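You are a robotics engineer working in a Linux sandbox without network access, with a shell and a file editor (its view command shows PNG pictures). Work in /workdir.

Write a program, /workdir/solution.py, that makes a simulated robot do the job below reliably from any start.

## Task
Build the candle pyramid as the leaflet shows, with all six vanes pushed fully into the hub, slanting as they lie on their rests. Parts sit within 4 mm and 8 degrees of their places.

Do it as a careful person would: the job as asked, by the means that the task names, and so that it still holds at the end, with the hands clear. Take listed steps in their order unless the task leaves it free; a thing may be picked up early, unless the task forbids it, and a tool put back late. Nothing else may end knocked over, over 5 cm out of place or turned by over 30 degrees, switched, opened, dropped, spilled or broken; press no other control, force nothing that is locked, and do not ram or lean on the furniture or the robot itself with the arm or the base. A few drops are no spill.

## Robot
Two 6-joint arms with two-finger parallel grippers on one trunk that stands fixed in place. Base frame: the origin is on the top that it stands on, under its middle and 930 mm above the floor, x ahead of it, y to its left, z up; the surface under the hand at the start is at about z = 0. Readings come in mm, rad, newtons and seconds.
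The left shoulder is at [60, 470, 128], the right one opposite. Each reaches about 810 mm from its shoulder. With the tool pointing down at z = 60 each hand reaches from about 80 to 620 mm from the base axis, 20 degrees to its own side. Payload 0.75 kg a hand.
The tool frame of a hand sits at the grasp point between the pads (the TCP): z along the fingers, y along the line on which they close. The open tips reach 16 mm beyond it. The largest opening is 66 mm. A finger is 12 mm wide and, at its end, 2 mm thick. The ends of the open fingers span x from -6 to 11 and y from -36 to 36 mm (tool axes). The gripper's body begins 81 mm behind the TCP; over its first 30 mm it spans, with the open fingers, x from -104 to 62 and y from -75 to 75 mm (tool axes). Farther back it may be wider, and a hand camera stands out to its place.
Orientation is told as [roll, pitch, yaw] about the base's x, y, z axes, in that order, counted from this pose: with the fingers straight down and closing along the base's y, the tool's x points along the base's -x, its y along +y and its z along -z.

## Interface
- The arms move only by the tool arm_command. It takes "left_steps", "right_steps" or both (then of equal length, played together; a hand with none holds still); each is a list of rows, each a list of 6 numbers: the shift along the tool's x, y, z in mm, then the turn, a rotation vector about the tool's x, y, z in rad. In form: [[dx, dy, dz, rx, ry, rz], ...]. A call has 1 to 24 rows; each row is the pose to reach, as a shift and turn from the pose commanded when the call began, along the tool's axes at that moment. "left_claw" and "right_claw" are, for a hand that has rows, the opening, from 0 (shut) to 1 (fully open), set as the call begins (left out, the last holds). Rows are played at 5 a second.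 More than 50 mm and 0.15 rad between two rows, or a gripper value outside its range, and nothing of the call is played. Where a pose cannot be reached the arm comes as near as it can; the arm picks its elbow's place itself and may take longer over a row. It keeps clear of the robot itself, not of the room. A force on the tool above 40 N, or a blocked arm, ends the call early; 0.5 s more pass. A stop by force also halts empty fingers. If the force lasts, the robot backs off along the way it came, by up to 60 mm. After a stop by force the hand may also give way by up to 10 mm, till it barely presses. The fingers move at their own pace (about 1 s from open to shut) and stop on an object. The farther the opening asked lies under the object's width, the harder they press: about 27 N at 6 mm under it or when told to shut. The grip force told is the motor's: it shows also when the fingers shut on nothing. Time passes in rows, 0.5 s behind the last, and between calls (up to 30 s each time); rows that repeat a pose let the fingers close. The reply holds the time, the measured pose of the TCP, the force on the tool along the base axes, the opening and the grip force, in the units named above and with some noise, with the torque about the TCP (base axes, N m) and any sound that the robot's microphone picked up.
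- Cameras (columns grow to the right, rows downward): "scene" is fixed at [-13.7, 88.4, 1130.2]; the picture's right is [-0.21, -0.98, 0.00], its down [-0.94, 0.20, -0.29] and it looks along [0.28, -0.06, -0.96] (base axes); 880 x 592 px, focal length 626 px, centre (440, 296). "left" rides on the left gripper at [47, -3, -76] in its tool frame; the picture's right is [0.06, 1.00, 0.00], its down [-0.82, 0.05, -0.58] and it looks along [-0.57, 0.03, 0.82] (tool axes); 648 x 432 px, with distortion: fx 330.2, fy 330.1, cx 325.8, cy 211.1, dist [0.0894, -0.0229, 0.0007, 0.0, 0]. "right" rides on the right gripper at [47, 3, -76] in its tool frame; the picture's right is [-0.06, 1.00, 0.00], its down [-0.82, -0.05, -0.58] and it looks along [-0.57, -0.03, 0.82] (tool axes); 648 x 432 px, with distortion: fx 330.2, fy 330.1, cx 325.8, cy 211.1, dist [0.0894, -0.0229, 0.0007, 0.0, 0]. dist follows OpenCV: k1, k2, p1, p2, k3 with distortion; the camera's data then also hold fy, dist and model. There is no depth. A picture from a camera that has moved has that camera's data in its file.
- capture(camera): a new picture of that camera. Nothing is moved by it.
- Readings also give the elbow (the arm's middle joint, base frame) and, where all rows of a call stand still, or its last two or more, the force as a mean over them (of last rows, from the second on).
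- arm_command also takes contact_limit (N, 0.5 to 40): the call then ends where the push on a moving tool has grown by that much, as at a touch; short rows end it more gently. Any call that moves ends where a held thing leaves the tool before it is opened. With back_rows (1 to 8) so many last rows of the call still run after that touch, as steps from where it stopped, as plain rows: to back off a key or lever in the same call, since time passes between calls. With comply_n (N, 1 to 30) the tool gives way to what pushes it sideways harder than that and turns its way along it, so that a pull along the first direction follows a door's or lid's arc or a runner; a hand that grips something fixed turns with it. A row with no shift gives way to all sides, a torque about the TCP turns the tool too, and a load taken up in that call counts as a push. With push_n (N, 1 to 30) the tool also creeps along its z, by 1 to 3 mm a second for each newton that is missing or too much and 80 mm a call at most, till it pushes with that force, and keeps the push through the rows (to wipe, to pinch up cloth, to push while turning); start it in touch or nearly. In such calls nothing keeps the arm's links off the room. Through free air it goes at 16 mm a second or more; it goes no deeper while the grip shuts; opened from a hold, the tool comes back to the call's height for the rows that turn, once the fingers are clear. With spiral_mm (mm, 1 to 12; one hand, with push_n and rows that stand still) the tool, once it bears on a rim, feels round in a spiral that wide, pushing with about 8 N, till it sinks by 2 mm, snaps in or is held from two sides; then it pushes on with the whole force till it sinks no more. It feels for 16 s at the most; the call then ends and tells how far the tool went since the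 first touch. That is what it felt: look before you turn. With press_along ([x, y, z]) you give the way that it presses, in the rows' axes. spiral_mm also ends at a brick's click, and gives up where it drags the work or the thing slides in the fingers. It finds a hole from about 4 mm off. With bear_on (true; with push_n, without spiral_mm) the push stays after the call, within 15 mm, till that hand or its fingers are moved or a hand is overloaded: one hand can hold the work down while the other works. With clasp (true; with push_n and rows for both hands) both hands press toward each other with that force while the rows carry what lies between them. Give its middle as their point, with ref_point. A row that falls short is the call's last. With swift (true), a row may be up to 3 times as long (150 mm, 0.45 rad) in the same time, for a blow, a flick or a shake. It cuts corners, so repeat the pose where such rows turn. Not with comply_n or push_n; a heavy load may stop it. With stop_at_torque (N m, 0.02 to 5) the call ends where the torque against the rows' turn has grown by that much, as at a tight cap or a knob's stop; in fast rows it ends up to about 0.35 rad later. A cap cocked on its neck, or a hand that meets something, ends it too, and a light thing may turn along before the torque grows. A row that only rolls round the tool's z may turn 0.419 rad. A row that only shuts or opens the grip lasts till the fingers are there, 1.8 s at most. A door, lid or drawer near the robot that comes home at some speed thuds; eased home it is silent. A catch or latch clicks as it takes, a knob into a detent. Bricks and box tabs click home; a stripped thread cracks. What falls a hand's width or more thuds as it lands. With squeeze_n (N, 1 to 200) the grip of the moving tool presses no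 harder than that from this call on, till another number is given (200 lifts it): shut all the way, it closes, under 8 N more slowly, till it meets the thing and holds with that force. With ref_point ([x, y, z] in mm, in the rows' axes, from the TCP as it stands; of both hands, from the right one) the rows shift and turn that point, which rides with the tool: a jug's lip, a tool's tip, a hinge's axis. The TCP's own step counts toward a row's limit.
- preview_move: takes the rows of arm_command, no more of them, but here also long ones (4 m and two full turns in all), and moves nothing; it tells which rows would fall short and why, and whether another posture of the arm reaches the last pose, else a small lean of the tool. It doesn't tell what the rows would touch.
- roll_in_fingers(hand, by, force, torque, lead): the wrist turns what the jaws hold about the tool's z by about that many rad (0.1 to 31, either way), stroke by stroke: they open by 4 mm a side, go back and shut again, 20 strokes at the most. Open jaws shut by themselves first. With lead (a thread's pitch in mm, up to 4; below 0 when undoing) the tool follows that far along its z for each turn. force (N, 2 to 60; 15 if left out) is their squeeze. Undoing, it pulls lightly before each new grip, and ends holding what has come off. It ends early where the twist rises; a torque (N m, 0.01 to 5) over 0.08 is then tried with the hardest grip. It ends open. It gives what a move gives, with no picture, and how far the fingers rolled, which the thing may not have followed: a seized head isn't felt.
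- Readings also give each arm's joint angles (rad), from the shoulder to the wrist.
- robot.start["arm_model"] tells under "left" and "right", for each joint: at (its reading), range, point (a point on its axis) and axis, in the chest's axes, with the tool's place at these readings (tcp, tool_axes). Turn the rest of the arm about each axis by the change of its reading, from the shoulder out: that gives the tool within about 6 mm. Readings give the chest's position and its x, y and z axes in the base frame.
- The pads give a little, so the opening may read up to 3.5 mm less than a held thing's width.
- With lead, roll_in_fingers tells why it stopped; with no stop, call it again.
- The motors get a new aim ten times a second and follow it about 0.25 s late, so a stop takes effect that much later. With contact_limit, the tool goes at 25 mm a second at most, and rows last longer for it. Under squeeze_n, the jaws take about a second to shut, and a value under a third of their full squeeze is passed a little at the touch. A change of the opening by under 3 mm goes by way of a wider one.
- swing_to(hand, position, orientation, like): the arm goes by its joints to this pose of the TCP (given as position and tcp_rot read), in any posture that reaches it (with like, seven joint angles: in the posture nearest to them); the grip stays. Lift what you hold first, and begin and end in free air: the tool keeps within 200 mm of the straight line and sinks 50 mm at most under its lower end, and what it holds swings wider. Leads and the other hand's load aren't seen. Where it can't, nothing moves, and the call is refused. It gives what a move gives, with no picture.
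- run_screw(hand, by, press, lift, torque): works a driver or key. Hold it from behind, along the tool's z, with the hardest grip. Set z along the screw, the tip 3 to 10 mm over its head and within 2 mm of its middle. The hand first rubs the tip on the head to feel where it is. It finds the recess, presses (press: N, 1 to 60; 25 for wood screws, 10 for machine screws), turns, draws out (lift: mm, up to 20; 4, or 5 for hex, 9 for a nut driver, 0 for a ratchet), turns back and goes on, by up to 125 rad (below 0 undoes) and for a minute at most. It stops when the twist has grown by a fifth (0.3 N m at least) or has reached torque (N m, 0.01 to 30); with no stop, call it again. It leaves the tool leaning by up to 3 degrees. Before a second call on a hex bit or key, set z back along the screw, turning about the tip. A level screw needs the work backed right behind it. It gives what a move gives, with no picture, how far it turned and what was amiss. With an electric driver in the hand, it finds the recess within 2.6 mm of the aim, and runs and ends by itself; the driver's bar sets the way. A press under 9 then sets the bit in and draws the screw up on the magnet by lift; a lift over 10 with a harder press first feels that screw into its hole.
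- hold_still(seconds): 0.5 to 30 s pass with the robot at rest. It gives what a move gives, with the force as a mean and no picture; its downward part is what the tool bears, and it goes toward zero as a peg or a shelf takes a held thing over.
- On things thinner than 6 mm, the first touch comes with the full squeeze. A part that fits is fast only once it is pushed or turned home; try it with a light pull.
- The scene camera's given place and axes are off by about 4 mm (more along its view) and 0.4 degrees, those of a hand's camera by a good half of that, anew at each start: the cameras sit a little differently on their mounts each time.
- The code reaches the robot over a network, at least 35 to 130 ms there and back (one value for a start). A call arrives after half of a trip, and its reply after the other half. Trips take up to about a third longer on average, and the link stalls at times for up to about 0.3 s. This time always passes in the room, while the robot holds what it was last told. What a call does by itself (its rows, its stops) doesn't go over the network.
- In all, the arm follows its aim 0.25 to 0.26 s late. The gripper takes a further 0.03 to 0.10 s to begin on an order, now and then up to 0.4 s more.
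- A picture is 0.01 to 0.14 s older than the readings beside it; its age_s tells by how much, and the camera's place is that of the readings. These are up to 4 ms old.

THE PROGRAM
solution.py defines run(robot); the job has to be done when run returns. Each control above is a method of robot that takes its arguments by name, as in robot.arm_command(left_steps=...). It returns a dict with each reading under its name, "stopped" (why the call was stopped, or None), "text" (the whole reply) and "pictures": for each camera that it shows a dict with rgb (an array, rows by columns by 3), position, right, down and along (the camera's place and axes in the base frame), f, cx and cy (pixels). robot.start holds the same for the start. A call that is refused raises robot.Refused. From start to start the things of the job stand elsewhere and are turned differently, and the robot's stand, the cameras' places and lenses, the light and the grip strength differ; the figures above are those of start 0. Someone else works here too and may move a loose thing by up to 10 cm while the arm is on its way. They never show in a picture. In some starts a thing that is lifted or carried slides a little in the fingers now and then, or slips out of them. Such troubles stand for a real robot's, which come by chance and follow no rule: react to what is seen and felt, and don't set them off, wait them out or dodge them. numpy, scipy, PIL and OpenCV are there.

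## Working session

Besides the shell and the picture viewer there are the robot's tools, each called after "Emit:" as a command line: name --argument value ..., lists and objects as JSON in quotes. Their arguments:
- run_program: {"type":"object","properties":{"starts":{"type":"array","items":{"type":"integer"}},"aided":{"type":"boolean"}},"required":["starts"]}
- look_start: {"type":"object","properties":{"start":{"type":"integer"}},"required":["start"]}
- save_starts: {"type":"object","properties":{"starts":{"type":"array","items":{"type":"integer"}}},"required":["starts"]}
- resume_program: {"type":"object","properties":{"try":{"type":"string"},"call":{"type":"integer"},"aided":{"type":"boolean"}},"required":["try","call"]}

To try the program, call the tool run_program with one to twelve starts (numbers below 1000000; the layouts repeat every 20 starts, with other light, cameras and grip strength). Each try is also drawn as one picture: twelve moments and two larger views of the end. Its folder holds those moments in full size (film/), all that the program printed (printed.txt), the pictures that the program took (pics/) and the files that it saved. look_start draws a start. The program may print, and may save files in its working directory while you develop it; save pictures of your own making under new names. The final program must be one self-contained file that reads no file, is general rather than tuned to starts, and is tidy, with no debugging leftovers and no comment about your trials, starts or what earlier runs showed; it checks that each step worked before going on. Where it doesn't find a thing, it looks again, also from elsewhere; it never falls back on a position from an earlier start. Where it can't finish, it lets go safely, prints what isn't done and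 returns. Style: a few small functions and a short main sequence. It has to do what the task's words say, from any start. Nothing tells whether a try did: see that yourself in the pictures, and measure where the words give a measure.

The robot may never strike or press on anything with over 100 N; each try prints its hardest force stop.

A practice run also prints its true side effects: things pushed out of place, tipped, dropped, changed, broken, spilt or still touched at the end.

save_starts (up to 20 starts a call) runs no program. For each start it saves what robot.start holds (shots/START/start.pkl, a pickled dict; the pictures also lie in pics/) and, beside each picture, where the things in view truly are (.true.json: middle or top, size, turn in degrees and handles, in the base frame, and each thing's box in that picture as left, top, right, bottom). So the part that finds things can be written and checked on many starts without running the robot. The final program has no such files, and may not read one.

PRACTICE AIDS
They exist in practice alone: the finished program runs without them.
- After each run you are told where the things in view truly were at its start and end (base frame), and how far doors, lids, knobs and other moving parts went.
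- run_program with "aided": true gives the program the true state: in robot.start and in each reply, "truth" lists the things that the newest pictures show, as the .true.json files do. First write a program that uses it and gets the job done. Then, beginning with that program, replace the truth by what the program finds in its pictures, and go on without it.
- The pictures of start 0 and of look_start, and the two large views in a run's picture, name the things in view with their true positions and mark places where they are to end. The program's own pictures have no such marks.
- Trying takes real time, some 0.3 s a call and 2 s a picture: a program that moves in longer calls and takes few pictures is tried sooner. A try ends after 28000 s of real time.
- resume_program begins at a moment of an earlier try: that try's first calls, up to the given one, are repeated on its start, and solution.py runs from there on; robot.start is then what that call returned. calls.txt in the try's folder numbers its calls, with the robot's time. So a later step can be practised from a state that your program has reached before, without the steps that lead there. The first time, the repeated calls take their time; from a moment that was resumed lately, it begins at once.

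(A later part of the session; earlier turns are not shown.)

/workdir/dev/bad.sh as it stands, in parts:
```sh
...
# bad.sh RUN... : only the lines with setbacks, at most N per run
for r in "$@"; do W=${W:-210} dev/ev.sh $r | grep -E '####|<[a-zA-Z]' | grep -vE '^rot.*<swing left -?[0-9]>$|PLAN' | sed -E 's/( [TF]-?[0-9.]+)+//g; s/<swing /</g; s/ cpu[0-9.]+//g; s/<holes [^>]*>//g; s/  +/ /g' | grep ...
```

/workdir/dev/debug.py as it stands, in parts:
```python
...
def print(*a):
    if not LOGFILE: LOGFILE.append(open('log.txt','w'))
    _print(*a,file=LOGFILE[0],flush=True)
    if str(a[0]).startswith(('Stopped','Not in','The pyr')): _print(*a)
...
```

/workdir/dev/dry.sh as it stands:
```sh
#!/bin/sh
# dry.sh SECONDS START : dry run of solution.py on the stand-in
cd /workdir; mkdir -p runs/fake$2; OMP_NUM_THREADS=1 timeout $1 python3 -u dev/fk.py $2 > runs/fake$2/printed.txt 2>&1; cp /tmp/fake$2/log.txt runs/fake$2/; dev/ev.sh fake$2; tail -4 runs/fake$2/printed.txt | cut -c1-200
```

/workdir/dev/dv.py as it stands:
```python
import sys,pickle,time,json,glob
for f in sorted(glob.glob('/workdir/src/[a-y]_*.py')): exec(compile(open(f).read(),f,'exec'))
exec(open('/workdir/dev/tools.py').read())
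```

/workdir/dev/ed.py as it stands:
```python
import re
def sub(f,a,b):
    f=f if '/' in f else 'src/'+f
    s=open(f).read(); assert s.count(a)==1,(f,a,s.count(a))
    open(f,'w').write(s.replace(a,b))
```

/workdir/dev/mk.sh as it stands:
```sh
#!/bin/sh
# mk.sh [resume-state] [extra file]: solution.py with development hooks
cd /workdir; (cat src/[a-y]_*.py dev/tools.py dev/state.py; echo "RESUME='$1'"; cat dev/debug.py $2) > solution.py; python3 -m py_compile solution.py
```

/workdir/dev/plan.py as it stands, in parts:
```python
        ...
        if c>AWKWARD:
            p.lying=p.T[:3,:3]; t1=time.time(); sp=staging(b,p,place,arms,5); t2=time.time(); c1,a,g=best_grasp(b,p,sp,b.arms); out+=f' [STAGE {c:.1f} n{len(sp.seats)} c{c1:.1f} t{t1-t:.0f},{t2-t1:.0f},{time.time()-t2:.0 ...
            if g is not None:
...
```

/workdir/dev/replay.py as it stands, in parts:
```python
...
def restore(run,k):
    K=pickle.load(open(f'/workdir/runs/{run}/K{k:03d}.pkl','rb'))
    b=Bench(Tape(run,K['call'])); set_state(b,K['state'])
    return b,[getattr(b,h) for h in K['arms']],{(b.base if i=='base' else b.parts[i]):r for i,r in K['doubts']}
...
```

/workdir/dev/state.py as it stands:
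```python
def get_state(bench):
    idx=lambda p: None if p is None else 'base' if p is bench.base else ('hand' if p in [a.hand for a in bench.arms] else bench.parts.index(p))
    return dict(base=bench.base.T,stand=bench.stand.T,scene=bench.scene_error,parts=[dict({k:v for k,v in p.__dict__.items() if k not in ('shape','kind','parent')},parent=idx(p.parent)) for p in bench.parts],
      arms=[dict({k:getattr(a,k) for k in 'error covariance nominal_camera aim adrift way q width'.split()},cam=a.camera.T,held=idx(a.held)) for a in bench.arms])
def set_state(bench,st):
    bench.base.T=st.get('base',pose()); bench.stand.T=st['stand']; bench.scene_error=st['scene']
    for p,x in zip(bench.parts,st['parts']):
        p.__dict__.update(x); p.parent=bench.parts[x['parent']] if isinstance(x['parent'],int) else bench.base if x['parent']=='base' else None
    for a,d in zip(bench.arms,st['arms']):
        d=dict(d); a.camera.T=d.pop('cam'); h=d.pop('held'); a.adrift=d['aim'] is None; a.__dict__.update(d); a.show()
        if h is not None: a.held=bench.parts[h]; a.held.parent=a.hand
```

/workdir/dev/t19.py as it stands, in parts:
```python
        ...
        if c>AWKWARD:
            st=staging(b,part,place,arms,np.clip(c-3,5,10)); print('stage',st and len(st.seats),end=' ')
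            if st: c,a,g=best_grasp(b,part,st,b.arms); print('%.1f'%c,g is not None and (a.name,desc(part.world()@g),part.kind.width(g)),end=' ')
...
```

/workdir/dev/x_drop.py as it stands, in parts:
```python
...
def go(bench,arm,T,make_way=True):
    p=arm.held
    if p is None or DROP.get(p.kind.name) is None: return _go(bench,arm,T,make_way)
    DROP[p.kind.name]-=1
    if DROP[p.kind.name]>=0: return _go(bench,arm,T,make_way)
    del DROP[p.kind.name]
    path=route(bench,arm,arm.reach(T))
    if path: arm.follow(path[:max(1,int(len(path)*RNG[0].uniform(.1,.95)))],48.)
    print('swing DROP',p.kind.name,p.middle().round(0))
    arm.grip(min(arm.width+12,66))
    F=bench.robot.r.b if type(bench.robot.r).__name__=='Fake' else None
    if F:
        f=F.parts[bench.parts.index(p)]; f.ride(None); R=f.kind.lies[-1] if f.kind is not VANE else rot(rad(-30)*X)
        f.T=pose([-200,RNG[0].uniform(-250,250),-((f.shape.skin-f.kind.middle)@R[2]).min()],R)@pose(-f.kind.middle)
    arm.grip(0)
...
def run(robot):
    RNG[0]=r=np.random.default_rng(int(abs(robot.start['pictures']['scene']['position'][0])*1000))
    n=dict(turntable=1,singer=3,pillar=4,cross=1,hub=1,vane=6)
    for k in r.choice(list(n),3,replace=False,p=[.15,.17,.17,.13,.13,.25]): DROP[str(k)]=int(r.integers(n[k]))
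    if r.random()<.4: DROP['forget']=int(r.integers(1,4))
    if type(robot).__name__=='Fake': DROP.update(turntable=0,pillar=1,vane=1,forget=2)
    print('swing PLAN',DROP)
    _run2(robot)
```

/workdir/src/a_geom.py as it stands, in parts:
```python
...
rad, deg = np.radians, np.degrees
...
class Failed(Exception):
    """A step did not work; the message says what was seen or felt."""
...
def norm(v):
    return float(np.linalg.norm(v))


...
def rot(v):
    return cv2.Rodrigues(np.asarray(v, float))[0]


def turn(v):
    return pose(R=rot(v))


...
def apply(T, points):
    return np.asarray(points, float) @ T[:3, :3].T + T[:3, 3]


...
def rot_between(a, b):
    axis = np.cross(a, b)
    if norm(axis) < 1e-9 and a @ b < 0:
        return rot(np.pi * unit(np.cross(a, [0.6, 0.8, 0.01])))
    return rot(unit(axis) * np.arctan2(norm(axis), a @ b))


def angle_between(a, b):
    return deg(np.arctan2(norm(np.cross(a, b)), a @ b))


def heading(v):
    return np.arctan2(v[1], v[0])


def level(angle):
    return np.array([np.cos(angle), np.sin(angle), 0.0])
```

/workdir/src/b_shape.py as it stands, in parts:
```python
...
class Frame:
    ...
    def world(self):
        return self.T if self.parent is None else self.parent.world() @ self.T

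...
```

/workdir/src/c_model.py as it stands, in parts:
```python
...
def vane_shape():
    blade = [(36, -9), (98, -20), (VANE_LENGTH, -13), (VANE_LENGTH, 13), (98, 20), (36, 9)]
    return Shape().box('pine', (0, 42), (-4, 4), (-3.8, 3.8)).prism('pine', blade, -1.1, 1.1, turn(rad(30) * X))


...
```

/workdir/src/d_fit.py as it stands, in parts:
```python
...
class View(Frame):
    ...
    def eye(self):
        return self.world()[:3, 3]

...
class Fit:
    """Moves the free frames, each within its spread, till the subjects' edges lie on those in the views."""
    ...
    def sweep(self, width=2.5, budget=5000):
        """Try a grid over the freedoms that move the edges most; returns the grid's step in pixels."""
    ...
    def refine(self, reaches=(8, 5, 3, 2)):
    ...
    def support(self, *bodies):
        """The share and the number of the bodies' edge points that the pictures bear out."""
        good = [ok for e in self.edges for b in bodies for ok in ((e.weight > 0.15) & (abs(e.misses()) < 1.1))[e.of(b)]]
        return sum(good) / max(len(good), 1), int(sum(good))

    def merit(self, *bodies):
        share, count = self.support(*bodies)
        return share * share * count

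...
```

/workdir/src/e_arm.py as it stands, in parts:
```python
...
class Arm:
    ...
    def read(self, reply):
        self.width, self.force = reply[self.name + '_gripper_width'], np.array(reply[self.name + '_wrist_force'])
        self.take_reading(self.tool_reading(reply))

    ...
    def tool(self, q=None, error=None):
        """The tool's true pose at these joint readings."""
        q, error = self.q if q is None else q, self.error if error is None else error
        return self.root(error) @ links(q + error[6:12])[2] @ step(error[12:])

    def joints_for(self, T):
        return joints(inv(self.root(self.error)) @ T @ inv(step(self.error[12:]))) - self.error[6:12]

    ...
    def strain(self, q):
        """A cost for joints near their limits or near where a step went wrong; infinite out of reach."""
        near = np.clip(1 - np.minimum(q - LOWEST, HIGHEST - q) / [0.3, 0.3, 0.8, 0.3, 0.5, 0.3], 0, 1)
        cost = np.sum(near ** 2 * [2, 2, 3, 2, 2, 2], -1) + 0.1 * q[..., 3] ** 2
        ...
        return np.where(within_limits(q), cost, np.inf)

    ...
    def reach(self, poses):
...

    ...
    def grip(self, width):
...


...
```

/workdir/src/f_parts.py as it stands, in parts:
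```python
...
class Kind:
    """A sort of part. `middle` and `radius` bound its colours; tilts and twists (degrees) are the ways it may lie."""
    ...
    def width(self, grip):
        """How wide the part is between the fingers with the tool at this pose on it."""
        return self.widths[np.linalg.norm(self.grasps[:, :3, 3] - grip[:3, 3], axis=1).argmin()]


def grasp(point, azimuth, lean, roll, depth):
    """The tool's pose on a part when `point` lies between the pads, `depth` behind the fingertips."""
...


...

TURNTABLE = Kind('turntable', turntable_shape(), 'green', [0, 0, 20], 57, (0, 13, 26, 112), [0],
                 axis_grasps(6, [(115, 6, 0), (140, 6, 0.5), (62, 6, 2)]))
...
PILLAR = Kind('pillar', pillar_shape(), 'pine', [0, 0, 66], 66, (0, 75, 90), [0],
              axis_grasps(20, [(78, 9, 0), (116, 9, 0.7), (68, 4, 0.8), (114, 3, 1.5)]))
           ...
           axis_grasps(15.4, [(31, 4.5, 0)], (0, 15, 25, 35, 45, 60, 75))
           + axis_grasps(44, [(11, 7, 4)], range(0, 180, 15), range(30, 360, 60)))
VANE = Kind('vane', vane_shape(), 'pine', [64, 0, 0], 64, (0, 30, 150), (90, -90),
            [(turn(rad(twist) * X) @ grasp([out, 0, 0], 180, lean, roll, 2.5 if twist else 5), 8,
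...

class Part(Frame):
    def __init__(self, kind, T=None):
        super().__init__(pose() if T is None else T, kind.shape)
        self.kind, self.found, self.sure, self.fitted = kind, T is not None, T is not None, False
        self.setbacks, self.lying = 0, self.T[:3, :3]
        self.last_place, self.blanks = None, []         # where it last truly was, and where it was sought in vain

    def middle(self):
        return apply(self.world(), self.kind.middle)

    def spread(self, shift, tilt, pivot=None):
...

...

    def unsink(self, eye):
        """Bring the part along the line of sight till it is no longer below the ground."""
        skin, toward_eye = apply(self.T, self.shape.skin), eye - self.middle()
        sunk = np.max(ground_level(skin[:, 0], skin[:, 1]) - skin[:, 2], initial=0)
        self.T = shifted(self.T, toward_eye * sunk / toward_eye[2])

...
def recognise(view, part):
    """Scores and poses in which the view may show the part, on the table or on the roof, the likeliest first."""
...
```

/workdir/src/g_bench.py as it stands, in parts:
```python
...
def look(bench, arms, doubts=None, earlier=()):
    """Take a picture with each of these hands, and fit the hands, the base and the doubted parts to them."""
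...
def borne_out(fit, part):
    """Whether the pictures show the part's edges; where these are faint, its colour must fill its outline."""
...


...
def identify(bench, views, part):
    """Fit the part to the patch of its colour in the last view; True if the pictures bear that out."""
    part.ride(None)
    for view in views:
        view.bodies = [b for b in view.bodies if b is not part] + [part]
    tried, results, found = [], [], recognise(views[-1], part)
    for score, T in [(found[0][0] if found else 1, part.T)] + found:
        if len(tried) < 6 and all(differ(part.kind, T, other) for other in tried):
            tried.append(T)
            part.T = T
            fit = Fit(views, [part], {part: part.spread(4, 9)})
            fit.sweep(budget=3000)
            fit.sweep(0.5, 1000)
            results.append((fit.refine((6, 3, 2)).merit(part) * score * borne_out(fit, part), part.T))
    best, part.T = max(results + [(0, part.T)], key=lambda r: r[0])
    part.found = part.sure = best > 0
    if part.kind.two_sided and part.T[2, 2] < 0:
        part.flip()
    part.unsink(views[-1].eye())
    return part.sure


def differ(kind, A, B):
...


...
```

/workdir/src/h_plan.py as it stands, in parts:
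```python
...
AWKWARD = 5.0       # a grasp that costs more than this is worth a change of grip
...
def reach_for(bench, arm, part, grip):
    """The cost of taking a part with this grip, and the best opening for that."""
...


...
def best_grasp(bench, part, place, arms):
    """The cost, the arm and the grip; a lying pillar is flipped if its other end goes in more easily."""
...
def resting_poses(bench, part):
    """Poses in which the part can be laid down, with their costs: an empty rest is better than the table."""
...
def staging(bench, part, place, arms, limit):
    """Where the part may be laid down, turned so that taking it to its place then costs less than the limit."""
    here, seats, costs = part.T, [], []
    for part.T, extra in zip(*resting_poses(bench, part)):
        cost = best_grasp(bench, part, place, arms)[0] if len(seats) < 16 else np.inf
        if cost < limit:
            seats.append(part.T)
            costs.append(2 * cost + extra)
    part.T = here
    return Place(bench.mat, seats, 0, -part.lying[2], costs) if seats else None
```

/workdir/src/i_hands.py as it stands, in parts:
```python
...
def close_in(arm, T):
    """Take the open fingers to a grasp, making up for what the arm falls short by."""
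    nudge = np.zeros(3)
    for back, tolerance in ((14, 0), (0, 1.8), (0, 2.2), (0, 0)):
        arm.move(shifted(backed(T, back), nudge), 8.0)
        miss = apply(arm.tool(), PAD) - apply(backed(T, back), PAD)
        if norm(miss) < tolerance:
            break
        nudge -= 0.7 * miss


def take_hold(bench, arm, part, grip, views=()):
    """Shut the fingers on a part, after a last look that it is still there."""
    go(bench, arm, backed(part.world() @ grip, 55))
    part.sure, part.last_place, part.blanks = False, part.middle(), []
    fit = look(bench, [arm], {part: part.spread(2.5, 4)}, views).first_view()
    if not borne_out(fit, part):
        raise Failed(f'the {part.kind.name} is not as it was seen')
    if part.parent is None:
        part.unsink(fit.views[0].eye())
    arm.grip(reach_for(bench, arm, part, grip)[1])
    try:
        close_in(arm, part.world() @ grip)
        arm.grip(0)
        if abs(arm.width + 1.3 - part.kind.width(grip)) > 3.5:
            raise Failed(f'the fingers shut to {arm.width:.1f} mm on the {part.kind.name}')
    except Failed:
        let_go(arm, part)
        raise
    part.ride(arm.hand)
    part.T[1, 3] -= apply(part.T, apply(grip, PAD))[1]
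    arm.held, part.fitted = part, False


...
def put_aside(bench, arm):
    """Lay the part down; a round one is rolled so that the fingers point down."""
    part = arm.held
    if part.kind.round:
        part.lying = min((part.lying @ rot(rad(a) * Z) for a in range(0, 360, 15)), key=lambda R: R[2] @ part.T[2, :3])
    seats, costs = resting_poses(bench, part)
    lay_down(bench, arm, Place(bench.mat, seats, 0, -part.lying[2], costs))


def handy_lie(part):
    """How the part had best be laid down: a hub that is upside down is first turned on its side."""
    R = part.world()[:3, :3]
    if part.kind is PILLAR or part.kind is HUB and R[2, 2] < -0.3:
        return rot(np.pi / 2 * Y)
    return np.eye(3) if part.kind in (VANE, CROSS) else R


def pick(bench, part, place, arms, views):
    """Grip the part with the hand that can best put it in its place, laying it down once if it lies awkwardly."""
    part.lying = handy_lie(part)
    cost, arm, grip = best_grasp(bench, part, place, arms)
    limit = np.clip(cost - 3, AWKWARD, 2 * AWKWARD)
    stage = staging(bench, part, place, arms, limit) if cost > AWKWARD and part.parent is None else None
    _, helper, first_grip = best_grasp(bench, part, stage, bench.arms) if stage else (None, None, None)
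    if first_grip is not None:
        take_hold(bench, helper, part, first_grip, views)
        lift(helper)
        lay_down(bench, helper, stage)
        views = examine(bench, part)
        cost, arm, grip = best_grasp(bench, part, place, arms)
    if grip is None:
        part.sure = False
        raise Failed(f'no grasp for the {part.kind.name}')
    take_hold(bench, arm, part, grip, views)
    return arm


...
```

View /tmp/a.png

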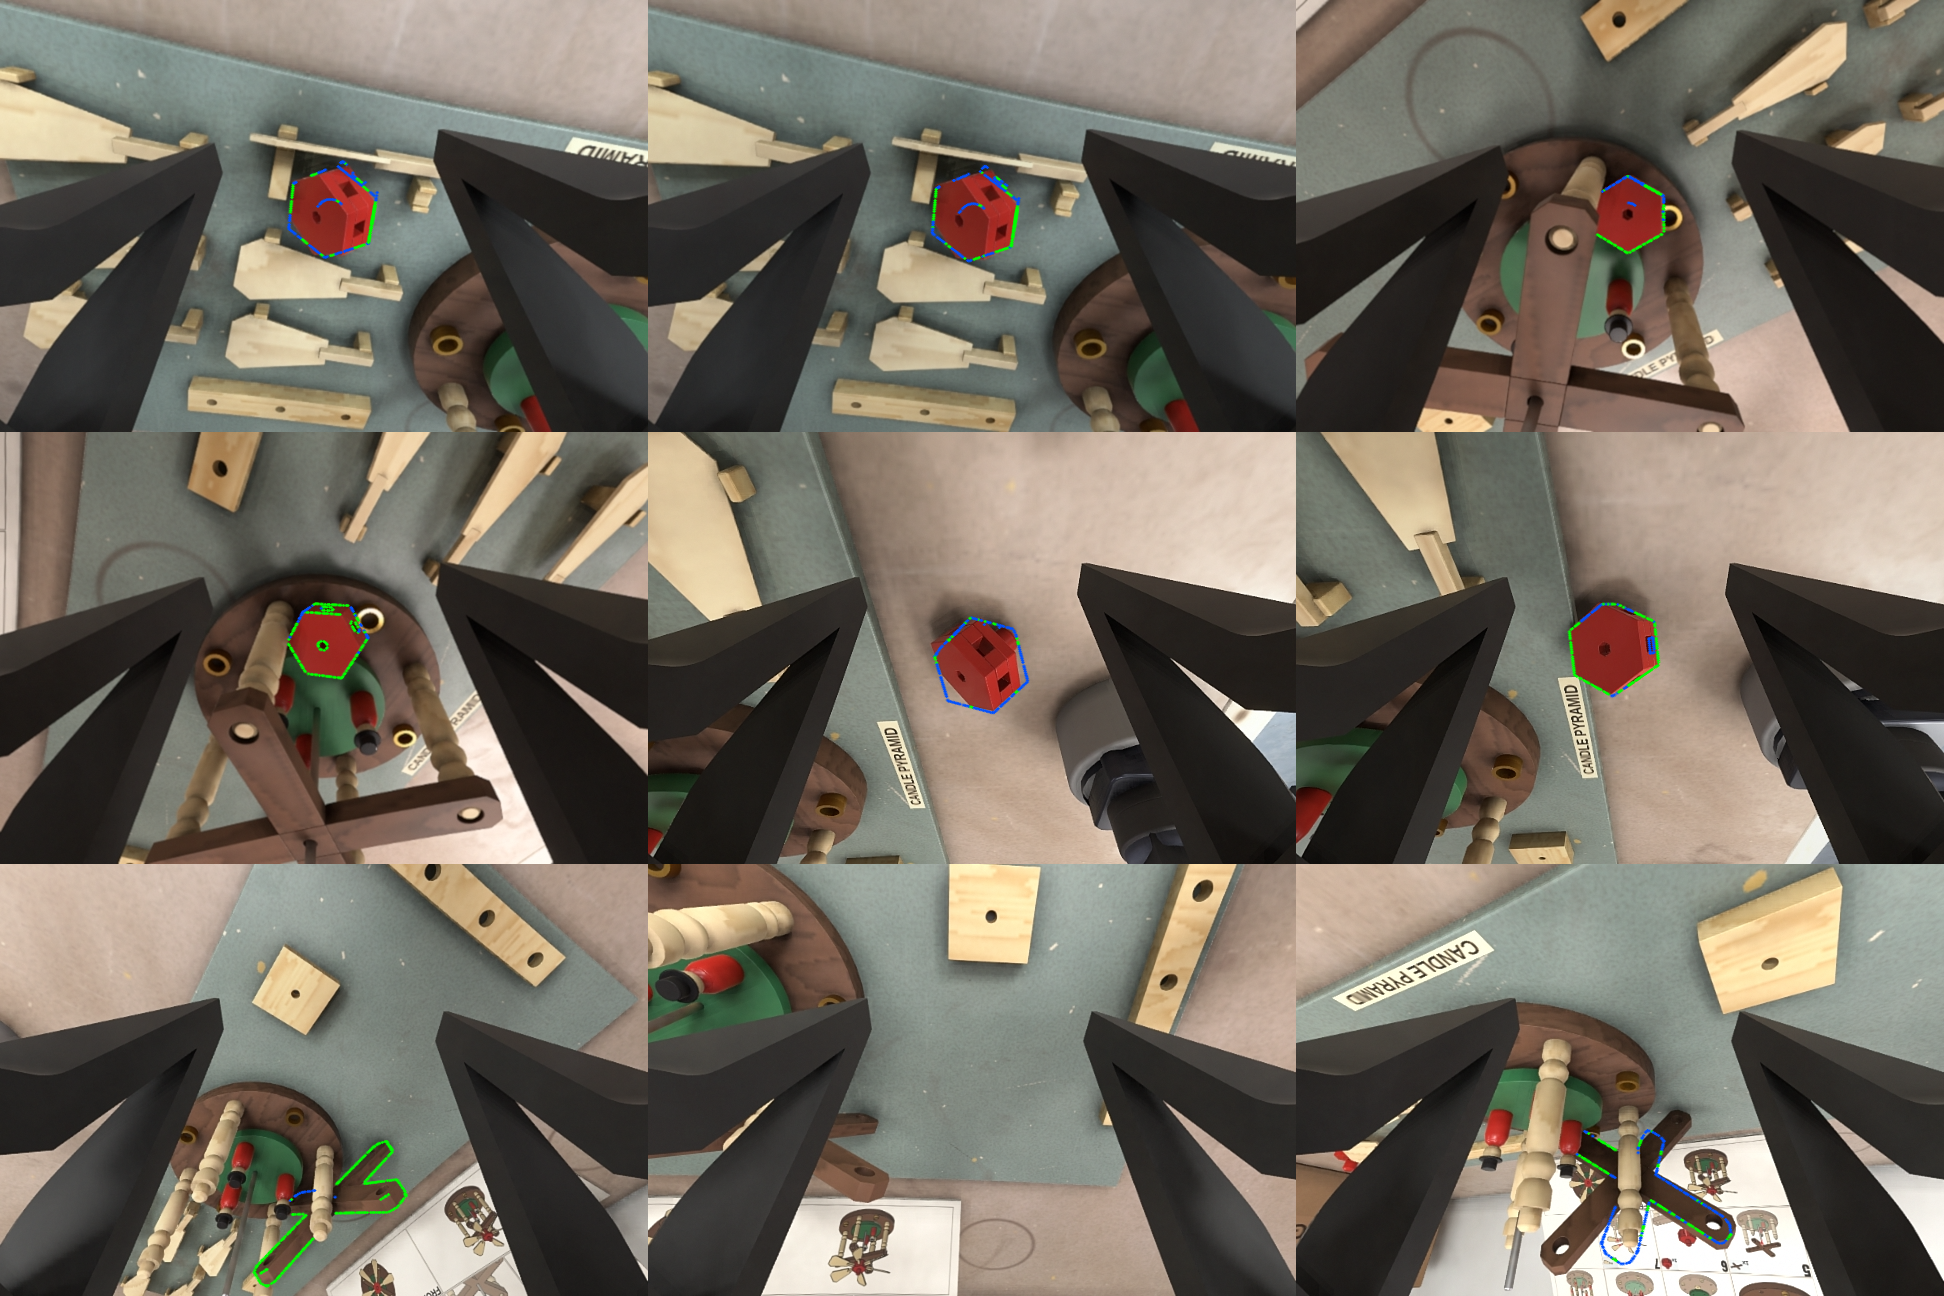

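```bash
cd /workdir; export OMP_NUM_THREADS=1; python3 - <<'E'
exec(open('dev/ed.py').read())
s=open('src/g_bench.py').read()
a=s.index("    tried, results, found = [], [], recognise"); b=s.index("    part.found = part.sure = best > 0")
s=s[:a]+"""    tried, results, found = [], [(0, 0, part.T)], recognise(views[-1], part)
    for score, T in [(found[0][0] if found else 1, part.T)] + found:
        doubtful = max(results, key=lambda r: r[0])[1] < 0.8
        if len(tried) < (60 if doubtful else 6) and all(differ(part.kind, T, other) for other in tried):
            tried.append(T)
            part.T = T
            fit = Fit(views, [part], {part: part.spread(4, 9)})
            fit.sweep(budget=3000)
            fit.sweep(0.5, 1000)
            results.append((fit.refine((6, 3, 2)).merit(part) * score * borne_out(fit, part), fit.support(part)[0], part.T))
    best, _, part.T = max(results, key=lambda r: r[0])
"""+s[b:]
open('src/g_bench.py','w').write(s)
E
timeout 550 python3 dev/t19.py "[(109,93,1),(110,105,1),(111,86,1),(111,88,1),(116,79,9),(116,81,9)]" 1
```

```text
021_start109 93 hub True [ -87. -187.   34.] tilt133 0.90/180 2.5s
   direct inf False stage 16 inf False 17s
021_start110 105 hub True [ 23. -69.  57.] tilt155 0.76/98 2.6s
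   direct inf False stage 16 inf False 14s
021_start111 86 hub True [-207. -126.   22.] tilt133 0.94/206 1.4s
   direct 12.3 az47 lean51 up stage 16 22.1 ('right', 'az47 lean51 up', np.float64(44.0)) 18s
021_start111 88 hub True [-174.  -98.   22.] tilt135 0.89/163 1.7s
   direct inf False stage 16 inf False 15s
021_start116 recognised [(153, array([83., 55., 83.]))]
021_start116 79 cross True [74. 56. 93.] tilt65 0.95/238 2.4s
   direct 1.7 az-147 lean48 up 1s
021_start116 recognised [(78, array([135.,  32.,  75.]))]
021_start116 81 cross True [109.  52.  89.] tilt56 0.34/85 1.1s
   direct 2.6 az55 lean27 up 1s
```

```bash
cd /workdir; export OMP_NUM_THREADS=1; cat > dev/t20.py <<'E'
exec(open('/workdir/dev/replay.py').read())
def desc(T): return 'az%.0f lean%.0f %s'%(deg(heading(T[:3,2])),angle_between(T[:3,2],-Z),'up' if T[2,0]>0 else 'dn')
for run,k,pi in eval(sys.argv[1]):
    run='021_start%d'%run if isinstance(run,int) else run
    b,arms,d=restore(run,k); part=b.parts[pi]
    v=look(b,arms[:1]).views[0]; identify(b,[v],part); print(run,k,part.middle().round())
    n=0
    for arm in b.arms:
        for g,c in zip(part.kind.grasps,part.kind.grasp_costs):
            T=part.world()@g; s=arm.strain(arm.joints_for(T))
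            if s<9 and T[2,2]<-.35:
                r=reach_for(b,arm,part,g)[0]
                if r<99:
                    n+=1
                    if n<int(sys.argv[2]): print('  ',arm.name,desc(T),'rel',desc(g),'y-tilt %.0f'%deg(np.arcsin(T[2,1])),g[:3,3].round(),'%.1f %.1f %.1f'%(c,s,r))
    print('  feasible',n)
E
python3 dev/t20.py "[(109,93,1),(110,105,1),(111,88,1)]" 14
```

```text
021_start109 93 [ -87. -187.   34.]
   right az-135 lean38 dn rel az30 lean105 up y-tilt -21 [-7. -4.  6.] 11.8 0.1 1.1
   right az-155 lean27 dn rel az30 lean120 up y-tilt -21 [-6. -3.  4.] 14.5 0.0 0.4
   right az171 lean22 up rel az30 lean135 dn y-tilt 21 [-7. -4.  7.] 16.2 0.0 0.9
   right az171 lean22 dn rel az30 lean135 up y-tilt -21 [-4. -2.  3.] 17.8 0.0 0.2
   right az133 lean25 dn rel az30 lean150 dn y-tilt 21 [-6. -3.  5.] 20.0 0.0 0.0
   right az133 lean25 up rel az30 lean150 up y-tilt -21 [-2. -1.  2.] 21.5 0.0 0.1
   right az110 lean35 dn rel az30 lean165 dn y-tilt 21 [-4. -2.  3.] 24.2 0.2 0.4
   right az110 lean35 up rel az30 lean165 up y-tilt -21 [0. 0. 2.] 25.8 0.2 0.6
  feasible 8
021_start110 105 [ 23. -69.  57.]
  feasible 0
021_start111 88 [-174.  -98.   22.]
   right az22 lean32 dn rel az-90 lean120 up y-tilt 24 [0. 6. 4.] 14.5 0.1 1.1
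   right az51 lean25 up rel az-90 lean135 dn y-tilt -24 [0. 8. 7.] 16.2 0.2 1.1
   right az51 lean25 dn rel az-90 lean135 up y-tilt 24 [0. 4. 3.] 17.8 0.2 0.2
   right az86 lean26 dn rel az-90 lean150 dn y-tilt -24 [0. 7. 5.] 20.0 0.7 0.1
   right az86 lean26 up rel az-90 lean150 up y-tilt 24 [0. 2. 2.] 21.5 0.6 0.1
   right az112 lean34 dn rel az-90 lean165 dn y-tilt -24 [0. 5. 3.] 24.2 0.3 0.3
   right az112 lean34 up rel az-90 lean165 up y-tilt 24 [-0. -0.  2.] 25.8 0.3 0.0
  feasible 7
```

```bash
cd /workdir; export OMP_NUM_THREADS=1; python3 - <<'E'
exec(open('dev/ed.py').read())
sub('i_hands.py',"        return rot(np.pi / 2 * Y)\n","        return rot_between(R[:, 2], level(heading(R[:, 2]))) @ R\n")
E
(timeout 570 python3 dev/t19.py "[(109,93,1),(111,86,1),(111,88,1),(101,115,11),(102,109,10),(104,155,10)]" 1 > /tmp/o1.txt 2>&1 &) ; timeout 570 python3 dev/t19.py "[(114,90,7),(101,45,5),(101,47,5),(104,67,8)]" 1; cat /tmp/o1.txt
```

```text
021_start114 90 pillar True [ -57. -156.   26.] tilt88 0.80/158 0.5s
   direct 4.5 az-64 lean30 up 10s
021_start101 45 pillar True [-170.  345.   22.] tilt78 0.68/113 0.6s
   direct 5.7 az138 lean35 dn stage 16 19.4 ('left', 'az54 lean19 dn', np.int64(20)) 108s
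021_start101 47 pillar True [-169.  344.   25.] tilt88 0.69/119 0.5s
   direct 4.0 az62 lean50 up 8s
021_start104 67 pillar True [134. 340.  25.] tilt89 0.90/135 0.6s
   direct 2.0 az-133 lean46 up 4s
021_start109 93 hub True [ -87. -187.   34.] tilt133 0.90/180 2.7s
   direct inf False stage 16 inf False 16s
021_start111 86 hub True [-207. -126.   22.] tilt133 0.94/206 1.2s
   direct 12.3 az47 lean51 up stage 16 24.7 ('right', 'az47 lean51 dn', np.float64(44.0)) 15s
021_start111 88 hub True [-174.  -98.   22.] tilt135 0.89/163 1.7s
   direct inf False stage 16 inf False 18s
021_start101 115 vane True [  -6. -158.   16.] tilt32 0.82/140 0.8s
   direct inf False stage 16 36.7 ('right', 'az174 lean27 dn', np.int64(8)) 27s
021_start102 109 vane True [ -20. -118.   23.] tilt19 0.64/67 0.5s
   direct inf False stage 16 inf False 22s
021_start104 155 vane True [ -62. -210.   20.] tilt5 0.76/132 1.0s
   direct inf False stage 16 17.9 ('left', 'az-49 lean14 dn', np.int64(8)) 19s
```

```bash
cd /workdir; export OMP_NUM_THREADS=1; python3 - <<'E'
exec(open('dev/ed.py').read())
sub('f_parts.py',"[(11, 7, 4)]","[(11, 7, 4), (11, -3, 5)]")
sub('f_parts.py',"np.linalg.norm(self.grasps[:, :3, 3] - grip[:3, 3], axis=1).argmin()","np.linalg.norm((self.grasps - grip) * [20, 20, 20, 1], axis=(1, 2)).argmin()")
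s=open('src/f_parts.py').read()
a=s.index("VANE = Kind("); b=s.index("class Part(Frame)")
s=s[:a]+'''VANE = Kind('vane', vane_shape(), 'pine', [64, 0, 0], 64, (0, 30, 150), (90, -90), vane_grasps())


'''+s[b:]
s=s.replace('''TURNTABLE = Kind(''','''def vane_grasps():
    """Grasps on the stem, and across the blade for a vane whose stem is out of reach."""
    stem = [(out, twist, 2.5 if twist else 5, 8, abs(twist) / 6 + abs(out - 24) / 4)
            for out in (24, 16, 7) for twist in (0, -15, 15, -30, 30)]
    blade = [(out, twist, 1.5, width, 10) for out, width in ((52, 25), (82, 36)) for twist in (15, 30, 45)]
    return [(turn(rad(twist) * X) @ grasp([out, 0, 0], 180, lean, roll, depth), width,
             cost + ((lean - 20) / 15) ** 2 + roll / 90)
            for out, twist, depth, width, cost in stem + blade for lean in range(-40, 55, 5) for roll in (0, 180)]


TURNTABLE = Kind(''')
open('src/f_parts.py','w').write(s)
sub('h_plan.py',"""    for part.T, extra in zip(*resting_poses(bench, part)):
        cost = best_grasp(bench, part, place, arms)[0] if len(seats) < 16 else np.inf
""","""    for part.T, extra in itertools.islice(zip(*resting_poses(bench, part)), 100):
        cost = best_grasp(bench, part, place, arms)[0] if np.sum(np.less(costs, 3 * AWKWARD)) < 16 else np.inf
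""")
sub('i_hands.py',"np.clip(cost - 3, AWKWARD, 2 * AWKWARD)","min(cost - 1.5, 2 * AWKWARD)")
E
sed -i 's/np.clip(c-3,5,10)/min(c-1.5,10)/' dev/t19.py; sed -i 's/staging(b,p,place,arms,5)/staging(b,p,place,arms,min(c-1.5,10))/; s/p.lying=p.T\[:3,:3\]/p.lying=handy_lie(p)/' dev/plan.py
(timeout 570 python3 dev/t19.py "[(109,93,1),(111,86,1),(111,88,1),(102,109,10),(104,155,10)]" 1 > /tmp/o1.txt 2>&1 &) ; timeout 500 python3 dev/plan.py 2 3 7 8 10 13 14 15 19 | cut -c1-420; cat /tmp/o1.txt
```

```text
2: | tur l 0.8 (az-152 lean25 dn>az-120 lean25 dn) [STAGE 6.3 n16 c14.2 t2,12,4 az10 lean15 dn to [ 150. -420.   10.]] | sin r 2.0 (az-110 lean35 up>az135 lean55 dn) | sin r 0.8 (az-158 lean35 dn>az105 lean35 dn) | sin r 0.6 (az-33 lean35 dn>az15 lean35 dn)
3: | tur l 0.7 (az148 lean35 dn>az-105 lean35 dn) | sin r 3.7 (az-94 lean25 up>az105 lean65 dn) | sin l 0.4 (az-134 lean35 dn>az-105 lean35 dn) | sin r 0.4 (az84 lean35 dn>az105 lean35 dn)
7: | tur l 0.8 (az-0 lean35 dn>az-45 lean35 dn) | sin r 3.3 (az90 lean35 up>az-30 lean55 dn) | sin r 0.4 (az-45 lean35 dn>az-15 lean35 dn) | sin r 0.6 (az131 lean35 dn>az120 lean35 dn)
8: | tur l 1.0 (az157 lean23 dn>az-105 lean35 dn) | sin r 1.7 (az-88 lean40 up>az105 lean50 dn) [STAGE inf n19 c14.1 t2,10,3 az180 lean0 dn to [ 110. -320.   22.]] | sin r 2.2 (az-120 lean35 up>az135 lean55 dn) | sin r 0.7 (az-56 lean35 dn>az15 lean35 dn)
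10: | tur r 1.0 (az90 lean50 dn>az45 lean25 dn) | sin r 2.5 (az180 lean30 up>az120 lean60 dn) | sin r 2.8 (az-88 lean40 up>az105 lean50 dn) | sin l 0.5 (az-68 lean35 dn>az-15 lean35 dn)
13: | tur l 1.3 (az179 lean27 dn>az-90 lean35 dn) | sin r 2.7 (az-175 lean30 up>az120 lean60 dn) | sin l 0.4 (az-74 lean35 dn>az-120 lean35 dn) | sin l 0.3 (az-37 lean35 dn>az-15 lean35 dn)
14: | tur l 1.8 (az6 lean24 dn>az-60 lean35 dn) | sin r 2.3 (az90 lean40 up>az-30 lean50 dn) | sin r 1.9 (az-90 lean40 up>az135 lean50 dn) | sin r 0.6 (az-50 lean35 dn>az-0 lean35 dn)
15: | tur r 0.6 (az98 lean35 dn>az90 lean35 dn) | sin r 2.3 (az90 lean40 up>az-30 lean50 dn) | sin l 0.3 (az-98 lean25 dn>az-75 lean25 dn) | sin r 1.1 (az-150 lean35 dn>az105 lean35 dn)
19: | tur l 1.1 (az-5 lean12 dn>az-30 lean35 dn) [STAGE 5.4 n16 c14.5 t3,17,6 az-86 lean30 up to [-110.  280.   22.]] | sin l 1.6 (az94 lean40 up>az-105 lean50 dn) | sin r 0.6 (az-28 lean25 dn>az45 lean25 dn) | sin r 1.1 (az-95 lean35 dn>az-0 lean35 dn)
021_start109 93 hub True [ -87. -187.   34.] tilt133 0.90/180 2.5s
   direct inf False stage 17 24.4 ('right', 'az-32 lean38 up', np.float64(44.0)) 20s
021_start111 86 hub True [-207. -126.   22.] tilt133 0.94/206 1.4s
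   direct 12.3 az47 lean51 up stage 21 21.9 ('right', 'az47 lean51 up', np.float64(44.0)) 24s
021_start111 88 hub True [-174.  -98.   22.] tilt135 0.89/163 1.8s
   direct inf False stage 19 28.1 ('left', 'az-94 lean36 dn', np.float64(44.0)) 24s
021_start102 109 vane True [ -20. -118.   23.] tilt19 0.64/67 0.5s
   direct 10.9 az81 lean26 dn stage 19 22.0 ('right', 'az83 lean21 dn', np.int64(36)) 32s
021_start104 155 vane True [ -62. -210.   20.] tilt5 0.76/132 1.0s
   direct 12.5 az20 lean13 dn stage 19 15.2 ('right', 'az20 lean13 dn', np.int64(25)) 17s
```

```bash
cd /workdir; export OMP_NUM_THREADS=1; python3 - <<'E'
exec(open('dev/ed.py').read())
sub('i_hands.py','''    """Lay the part down; a round one is rolled so that the fingers point down."""
    part = arm.held
    if part.kind.round:
        part.lying = min((part.lying @ rot(rad(a) * Z)''','''    """Lay the part down; a round one is rolled so that the fingers point down, and a pillar is let go at a slant."""
    part = arm.held
    if part.kind.round:
        lie = rot(rad(72) * Y) if part.kind is PILLAR else part.lying
        part.lying = min((lie @ rot(rad(a) * Z)''')
E
grep -n "call 19[3-9]\|call 20[0-2]" runs/021_start101/log.txt | cut -c1-200; sed -n 190,202p runs/021_start101/calls.txt; python3 - <<'E'
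exec(open('/workdir/dev/replay.py').read())
L=pickle.load(open('runs/021_start101/log.pkl','rb'))['follow']
b,arms,d=restore('021_start101',46); look(b,arms,d); a=b.left
for r in L:
    if r[0]=='left' and 300<r[1]<340: print(r[1],'goal',apply(a.tool(r[3][-1]),16*Z),'got',apply(a.tool(r[5]),16*Z),'F',r[8],deg(r[5]).round())
E
grep -n "would meet" runs/021_start101/log.txt | head -3 | cut -c1-330
```

```text
100:  ! call 196 arm_command stopped in row 4 (left hand): the force on the tool passed its limit at 45 N (the readings are from after the stop); the commanded pose is now the measured one ['stopped i
102:== state before pillar 5 call 202 t339
190 323.4 s arm_command
191 325.4 s arm_command
192 325.5 s capture
193 327.0 s arm_command
194 329.4 s arm_command
195 330.6 s arm_command
196 332.2 s arm_command
197 333.8 s hold_still
198 334.6 s swing_to
199 335.4 s arm_command
200 336.2 s arm_command
201 337.7 s arm_command
202 338.9 s arm_command
325.4 goal [-144.16  326.4    63.55] got [-143.09  326.17   62.79] F [-5.9  4.8  0.4] [-50.   1. 126.  -7.  87. 115.]
329.4 goal [-158.35  343.21   27.56] got [-156.61  341.58   27.5 ] F [ 0.5 -2.8  2.7] [-49.   3. 133.  -8.  79. 116.]
330.6 goal [-164.66  350.04   15.86] got [-157.72  342.1    22.55] F [ 8.8 -8.  32.7] [-49.   2. 134.  -8.  77. 116.]
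335.4 goal [-158.2   343.3    22.86] got [-158.07  342.84   22.85] F [ 1.8 -0.2 -0.2] [-49.   2. 135.  -8.  76. 116.]
337.7 goal [-142.49  325.68   61.43] got [-142.97  326.29   60.42] F [-1.1  0.8 -4.5] [-49.  -0. 127.  -7.  85. 116.]
108:  ! call 213 arm_command None ["left hand out of reach, approached as far as the arm can: row 5 (row 5: the arm would meet the robot's body; short by 4.0 mm and 0.0 rad)"]
118:  ! call 229 arm_command None ["left hand out of reach, approached as far as the arm can: row 6 (row 6: the arm would meet the robot's body; short by 4.0 mm and 0.0 rad)"]
```

```bash
cd /workdir; export OMP_NUM_THREADS=1; python3 - <<'E'
exec(open('dev/ed.py').read())
sub('i_hands.py','''    """Take the open fingers to a grasp, making up for what the arm falls short by."""
''','''    """Take the tool the last bit to a pose, making up for what the arm falls short by; False if it is blocked."""
''')
sub('i_hands.py','''        if norm(miss) < tolerance:
            break
        nudge -= 0.7 * miss
''','''        if norm(miss) < tolerance or back == 0 and norm(miss) > 7:
            break
        nudge -= 0.7 * miss
    return norm(miss) <= 7
''')
sub('i_hands.py','''        close_in(arm, part.world() @ grip)
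        arm.grip(0)
''','''        if not close_in(arm, part.world() @ grip):
            raise Failed(f'the fingers were held back on their way to the {part.kind.name}')
        arm.grip(0)
''')
E
dev/mk.sh "" dev/x_drop.py; dev/dry.sh 560 10 | cut -c1-260
```

```text
#### fake10
 <swing PLAN {'hub': 0, 'singer': 2, 'vane': 1, 'tur>
tur0 c35 t44: raz91/lean50/dn g4.5 <swing DROP turntable [-98.  88. 213.]> <the turntable left the fingers>
tur0 c51 t76: <holes tur -10.8> laz173/lean48/up g0.0 <the fingers shut to 0.0 mm on the turntable>
tur0 c68 t103: <holes tur 12.8> laz-169/lean54/up <staging None cpu56.5> g0.0 <the fingers shut to 0.0 mm on the turntable>
tur0 c80 t120: <holes tur 21.3> laz-164/lean56/up <staging 3 cpu56.3> laz-156/lean48/up g0.0 <the fingers shut to 0.0 mm on the turntable>
tur0 c92 t137: <holes tur -26.1> laz149/lean52/dn <staging 2 cpu58.8> raz124/lean44/up <the right arm cannot reach>
tur0 c101 t152: <holes tur -5.7> laz149/lean53/dn <staging 1 cpu55.8> lNONE g0.0 <the left arm cannot reach>
tur0 c116 t182: <holes tur 17.8> laz167/lean52/dn <staging 8 cpu54.3> laz126/lean43/up g0.0 <the fingers shut to 0.0 mm on the turntable>
tur0 c128 t199: <holes tur 17.3> laz160/lean47/dn <staging 9 cpu53.1> laz137/lean39/up g0.0 <the fingers shut to 0.0 mm on the turntable>
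tur0 c140 t215: <holes tur 17.5> laz160/lean47/dn <staging 9 cpu53.1> laz161/lean37/up g0.0 <the fingers shut to 0.0 mm on the turntable>
tur0 c152 t231: <holes tur 16.8> laz167/lean52/dn <staging 8 cpu55.2> laz168/lean47/dn g0.0 <the fingers shut to 0.0 mm on the turntable> <Stopped: the turntable step could not be finished> <Not in place: 1 x turntable, 1 x hub, 3 x singer, >
Stopped: the turntable step could not be finished
Not in place: 1 x turntable, 1 x hub, 3 x singer, 4 x pillar, 1 x cross, 6 x vane
```

```bash
cd /workdir; sed -n 25,62p dev/fake.py; grep -E 'identify|grasp|look.*turntable|gripped|Setback' runs/fake10/log.txt | sed -E 's/cpu[0-9.]+//; s/marks [^|]*//' | cut -c1-170 | sed -n 5,24p
```

```text
        q=joints(inv(a.shoulder)@T); sg,fr=sag_and_friction(a.q); sg,fr=sag_and_friction(q+sg); a.q=np.clip(a.q,q+sg-fr,q+sg+fr); a.show()
    def swing_to(f,hand,position,orientation):
        f.cmd[hand]=pose(position,Rotation.from_euler('xyz',orientation).as_matrix()@POINTING_DOWN); f.goto(getattr(f.b,hand),f.cmd[hand]); f.t+=1.2; return f.reply()
    def hold_still(f,seconds): f.t+=seconds; return f.reply()
    def arm_command(f,**k):
        for a in f.b.arms:
            rows=k.get(a.name+'_steps')
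            if not rows: continue
            T0=last=f.cmd[a.name]; assert len(rows)<=24; f.t+=.6+.2*len(rows)
            if a.name+'_claw' in k:
                w=k[a.name+'_claw']*66; f.t+=.6
                if a.held and w>a.width:
                    p=a.held; p.ride(None); a.held=None
                    if p.kind is PILLAR and p.T[2,2]<0: p.flip()
                    if norm(p.T[:2,3])<90 and p.kind is not VANE: p.T[2,3]=dict(turntable=24.4,singer=38.8,pillar=21,cross=142,hub=166)[p.kind.name]
                    if p.kind is VANE: p.ride(f.b.hub)
                if w==0:
                    G=lambda p:p.shape.gap(apply(inv(p.world())@a.hand.T,PAD)[None],50)
                    p=min([p for p in f.b.parts if p.found],key=G)
                    if G(p)<5: w=p.kind.width(inv(p.world())@a.hand.T)-1.5; a.held=p; p.ride(a.hand)
                a.width=w; a.show()
            for r in rows:
                T=T0@step(np.array(r)); o=offset(last,T); assert norm(o[:3])<=50 and norm(o[3:])<=.15,o; last=T; f.goto(a,T); f.touch(a)
            f.cmd[a.name]=T
        return f.reply()
    def touch(f,a):
        p=a.held
        if not p:
            for v in f.b.vanes if a.width<1 else []:
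                if v.parent is not f.b.hub: continue
                c=apply(inv(v.world())@a.hand.T,[-5.8,0,5])
                d=apply(inv(v.world())@a.hand.T,[-9,0,-4])
                if abs(d[1])<10 and abs(d[2])<14 and 100<d[0]<110: v.T=v.T@pose(-min(110-d[0],norm(v.T[:2,3])-8.2)*X)
                elif 10<c[1]<21 and abs(c[2])<8 and 50<c[0]<100: f.b.hub.T=turn(-(21-c[1])/85*Z)@f.b.hub.T
            return
        if p.kind is PILLAR and p.world()[2,2]<-.5: p.flip()
        W=p.world()
        if p.kind is VANE:
Setback: the turntable left the fingers
 identify turntable True [-221.3  221.1   73. ] tilt112.1 yaw159.8 
 grasp turntable left [-221.1  221.1   73. ] tilt112.1 yaw149.0 az173 lean48 up cost 4.9 
 look15 c60 t92 l 0.2mm 0.02d | turntable 0.98/654 d14.1,4.2 [-217.4  215.1   60.9] tilt112.1 yaw159.9 
  gripped 0.0
Setback: the fingers shut to 0.0 mm on the turntable
 identify turntable True [-223.   212.8   72.9] tilt112.1 yaw178.8 
 grasp turntable left [-222.8  212.5   72.8] tilt111.8 yaw-168.4 az-169 lean54 up cost 5.7 
 look17 c72 t109 l 0.0mm 0.04d | turntable 0.98/646 d13.5,13.2 [-217.4  215.    60.7] tilt112.0 yaw159.3 
  gripped 0.0
Setback: the fingers shut to 0.0 mm on the turntable
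 identify turntable True [-222.7  213.2   72.4] tilt111.9 yaw179.6 
 grasp turntable left [-222.2  212.7   72.3] tilt111.4 yaw-159.1 az-164 lean56 up cost 5.9 
 grasp turntable left [-222.2  212.7   72.3] tilt111.4 yaw-159.1 az-156 lean48 up cost 19.0 
 look19 c84 t127 l 0.2mm 0.02d | turntable 0.92/583 d12.5,0.6 [-217.4  215.1   60.9] tilt112.0 yaw-159.9 
  gripped 0.0
Setback: the fingers shut to 0.0 mm on the turntable
 identify turntable True [-220.5  220.7   72.6] tilt111.9 yaw160.0 
 grasp turntable left [-219.9  220.7   72.5] tilt111.5 yaw133.9 az149 lean52 dn cost 6.2 
 grasp turntable right [-219.9  220.7   72.5] tilt111.5 yaw133.9 az124 lean44 up cost 21.4 
```

```bash
cd /workdir; export OMP_NUM_THREADS=1; python3 - <<'E'
exec(open('dev/ed.py').read())
sub('f_parts.py','''    def unsink(self, eye):
        """Bring the part along the line of sight till it is no longer below the ground."""
''','''    def unsink(self, eye, most):
        """Raise the part along the line of sight, by so much at the most, till it is no longer below the ground."""
''')
sub('f_parts.py',"toward_eye * sunk / toward_eye[2])","toward_eye * min(sunk, most) / toward_eye[2])")
sub('g_bench.py',"part.unsink(views[-1].eye())","part.unsink(views[-1].eye(), 30)")
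sub('i_hands.py',"part.unsink(fit.views[0].eye())","part.unsink(fit.views[0].eye(), 3.5)")
E
sed -i 's/f.T=pose(\[-200,RNG\[0\].uniform(-250,250),-((f.shape.skin-f.kind.middle)@R\[2\]).min()\],R)/f.T=pose([-85 if f.kind is TURNTABLE else 170,RNG[0].uniform(110,130) if f.kind is TURNTABLE else RNG[0].uniform(-40,40),12-((f.shape.skin-f.kind.middle)@R[2]).min()],R)/' dev/x_drop.py; sed -i 's/R=f.kind.lies\[-1\] if/R=f.kind.lies[40 if f.kind is TURNTABLE else -1] if/' dev/x_drop.py; sed -i "s/DROP.update(turntable=0,pillar=1,vane=1,forget=2)/DROP.clear(); DROP.update(pillar=1,hub=0,vane=1,forget=2)/" dev/x_drop.py
dev/mk.sh "" dev/x_drop.py; dev/dry.sh 570 10 | cut -c1-230
```

```text
#### fake10
 <swing PLAN {'pillar': 1, 'hub': 0, 'vane': 1, 'for>
tur0 c35 t44: raz91/lean50/dn g4.5 > 6.5 0.0 T-0.0
sin2 c65 t84: raz180/lean31/up g18.5 > 4.0 0.0 T-0.0
sin3 c98 t119: raz-88/lean41/up g18.5 > 4.0 0.0 T0.0
sin4 c130 t156: laz-60/lean35/dn g18.5 > 4.1 -0.1 T-0.1 T-0.1 T-0.1 T-0.1
pil5 c170 t211: laz-120/lean45/dn g18.5 > 6.0 -0.1 T0.0
pil6 c198 t248: laz-105/lean35/dn g18.5 <swing DROP pillar [ 41. 247. 146.]> <the pillar left the fingers>
pil6 c211 t271: laz-21/lean36/up g18.5 > 5.9 -0.0 T0.0
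pil7 c246 t323: laz75/lean35/dn g18.5 > 6.0 0.1 T0.2
pil8 c274 t361: laz0/lean25/dn g18.5 > 6.0 0.1 T-0.1 T0.3 T0.0 T0.0 T-0.0
cro9 c305 t395: laz45/lean25/dn g24.5 > 34.2 25.9 17.7 9.5 1.2 0.0 T0.1
hub1 c344 t434: raz-45/lean35/dn g13.9 <swing DROP hub [ 119. -311.  119.]> <the hub left the fingers>
hub1 c359 t457: laz-94/lean63/dn g0.0 <the fingers shut to 0.0 mm on the hub>
hub1 c376 t486: raz93/lean49/dn g0.0 <the fingers shut to 0.0 mm on the hub>
hub1 c388 t503: lNONE <staging 20 cpu14.1> lNONE <no grasp for the hub>
hub1 c390 t507: lNONE <staging 21 cpu15.1> lNONE <no grasp for the hub>
hub1 c392 t508: lNONE <staging 20 cpu13.6> lNONE <no grasp for the hub>
hub1 c394 t511: lNONE <staging 19 cpu13.7> lNONE <no grasp for the hub>
hub1 c396 t512: lNONE <staging 20 cpu13.5> lNONE <no grasp for the hub>
hub1 c398 t513: lNONE <staging 19 cpu13.5> lNONE <no grasp for the hub>
hub1 c400 t515: lNONE <staging 21 cpu13.2> lNONE <no grasp for the hub> <Stopped: the hub step could not be finished> <Not in place: 1 x hub, 6 x vane>
Stopped: the hub step could not be finished
Not in place: 1 x hub, 6 x vane
```

```bash
cd /workdir; awk '/DROP hub/{f=1} f' runs/fake10/log.txt | grep -E 'identify|grasp|look|gripped|Setback' | sed -E 's/cpu[0-9.]+//; s/marks [^|]*//' | cut -c1-170 | head -22
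```

```text
Setback: the hub left the fingers
 look83 c363 t464 r 0.1mm 0.02d 
 look84 c366 t470 r 0.2mm 0.03d 
 identify hub True [172.   -1.5  29.5] tilt17.7 yaw-117.8 
 grasp hub left [172.   -1.5  29.5] tilt17.7 yaw-117.8 az-94 lean63 dn cost 3.7 
 look85 c368 t475 l 0.0mm 0.03d | hub 0.80/322 d1.5,2.8 [172.5  -2.4  30.6] tilt19.9 yaw-119.4 
  gripped 0.0
Setback: the fingers shut to 0.0 mm on the hub
 look86 c378 t488 r 0.1mm 0.02d 
 identify hub True [173.2  -1.7  29.2] tilt19.8 yaw-178.9 
 grasp hub right [173.2  -1.7  29.2] tilt19.8 yaw-178.9 az93 lean49 dn cost 4.3 
 look87 c380 t492 r 0.2mm 0.03d | hub 0.84/305 d1.6,0.9 [172.5  -2.2  30.5] tilt19.9 yaw-178.8 
  gripped 0.0
Setback: the fingers shut to 0.0 mm on the hub
 look88 c390 t507 r 0.0mm 0.01d 
 identify hub True [165.5   0.2  51.2] tilt160.0 yaw-178.8 
 grasp hub left [165.5   0.2  51.2] tilt160.0 yaw-178.8 None cost inf 
 grasp hub left [165.5   0.2  51.2] tilt160.0 yaw-178.8 None cost inf 
Setback: no grasp for the hub
 look89 c392 t508 r 0.0mm 0.02d 
 identify hub True [165.6   0.2  51.2] tilt160.1 yaw-179.3 
 grasp hub left [165.6   0.2  51.2] tilt160.1 yaw-179.3 None cost inf 
```

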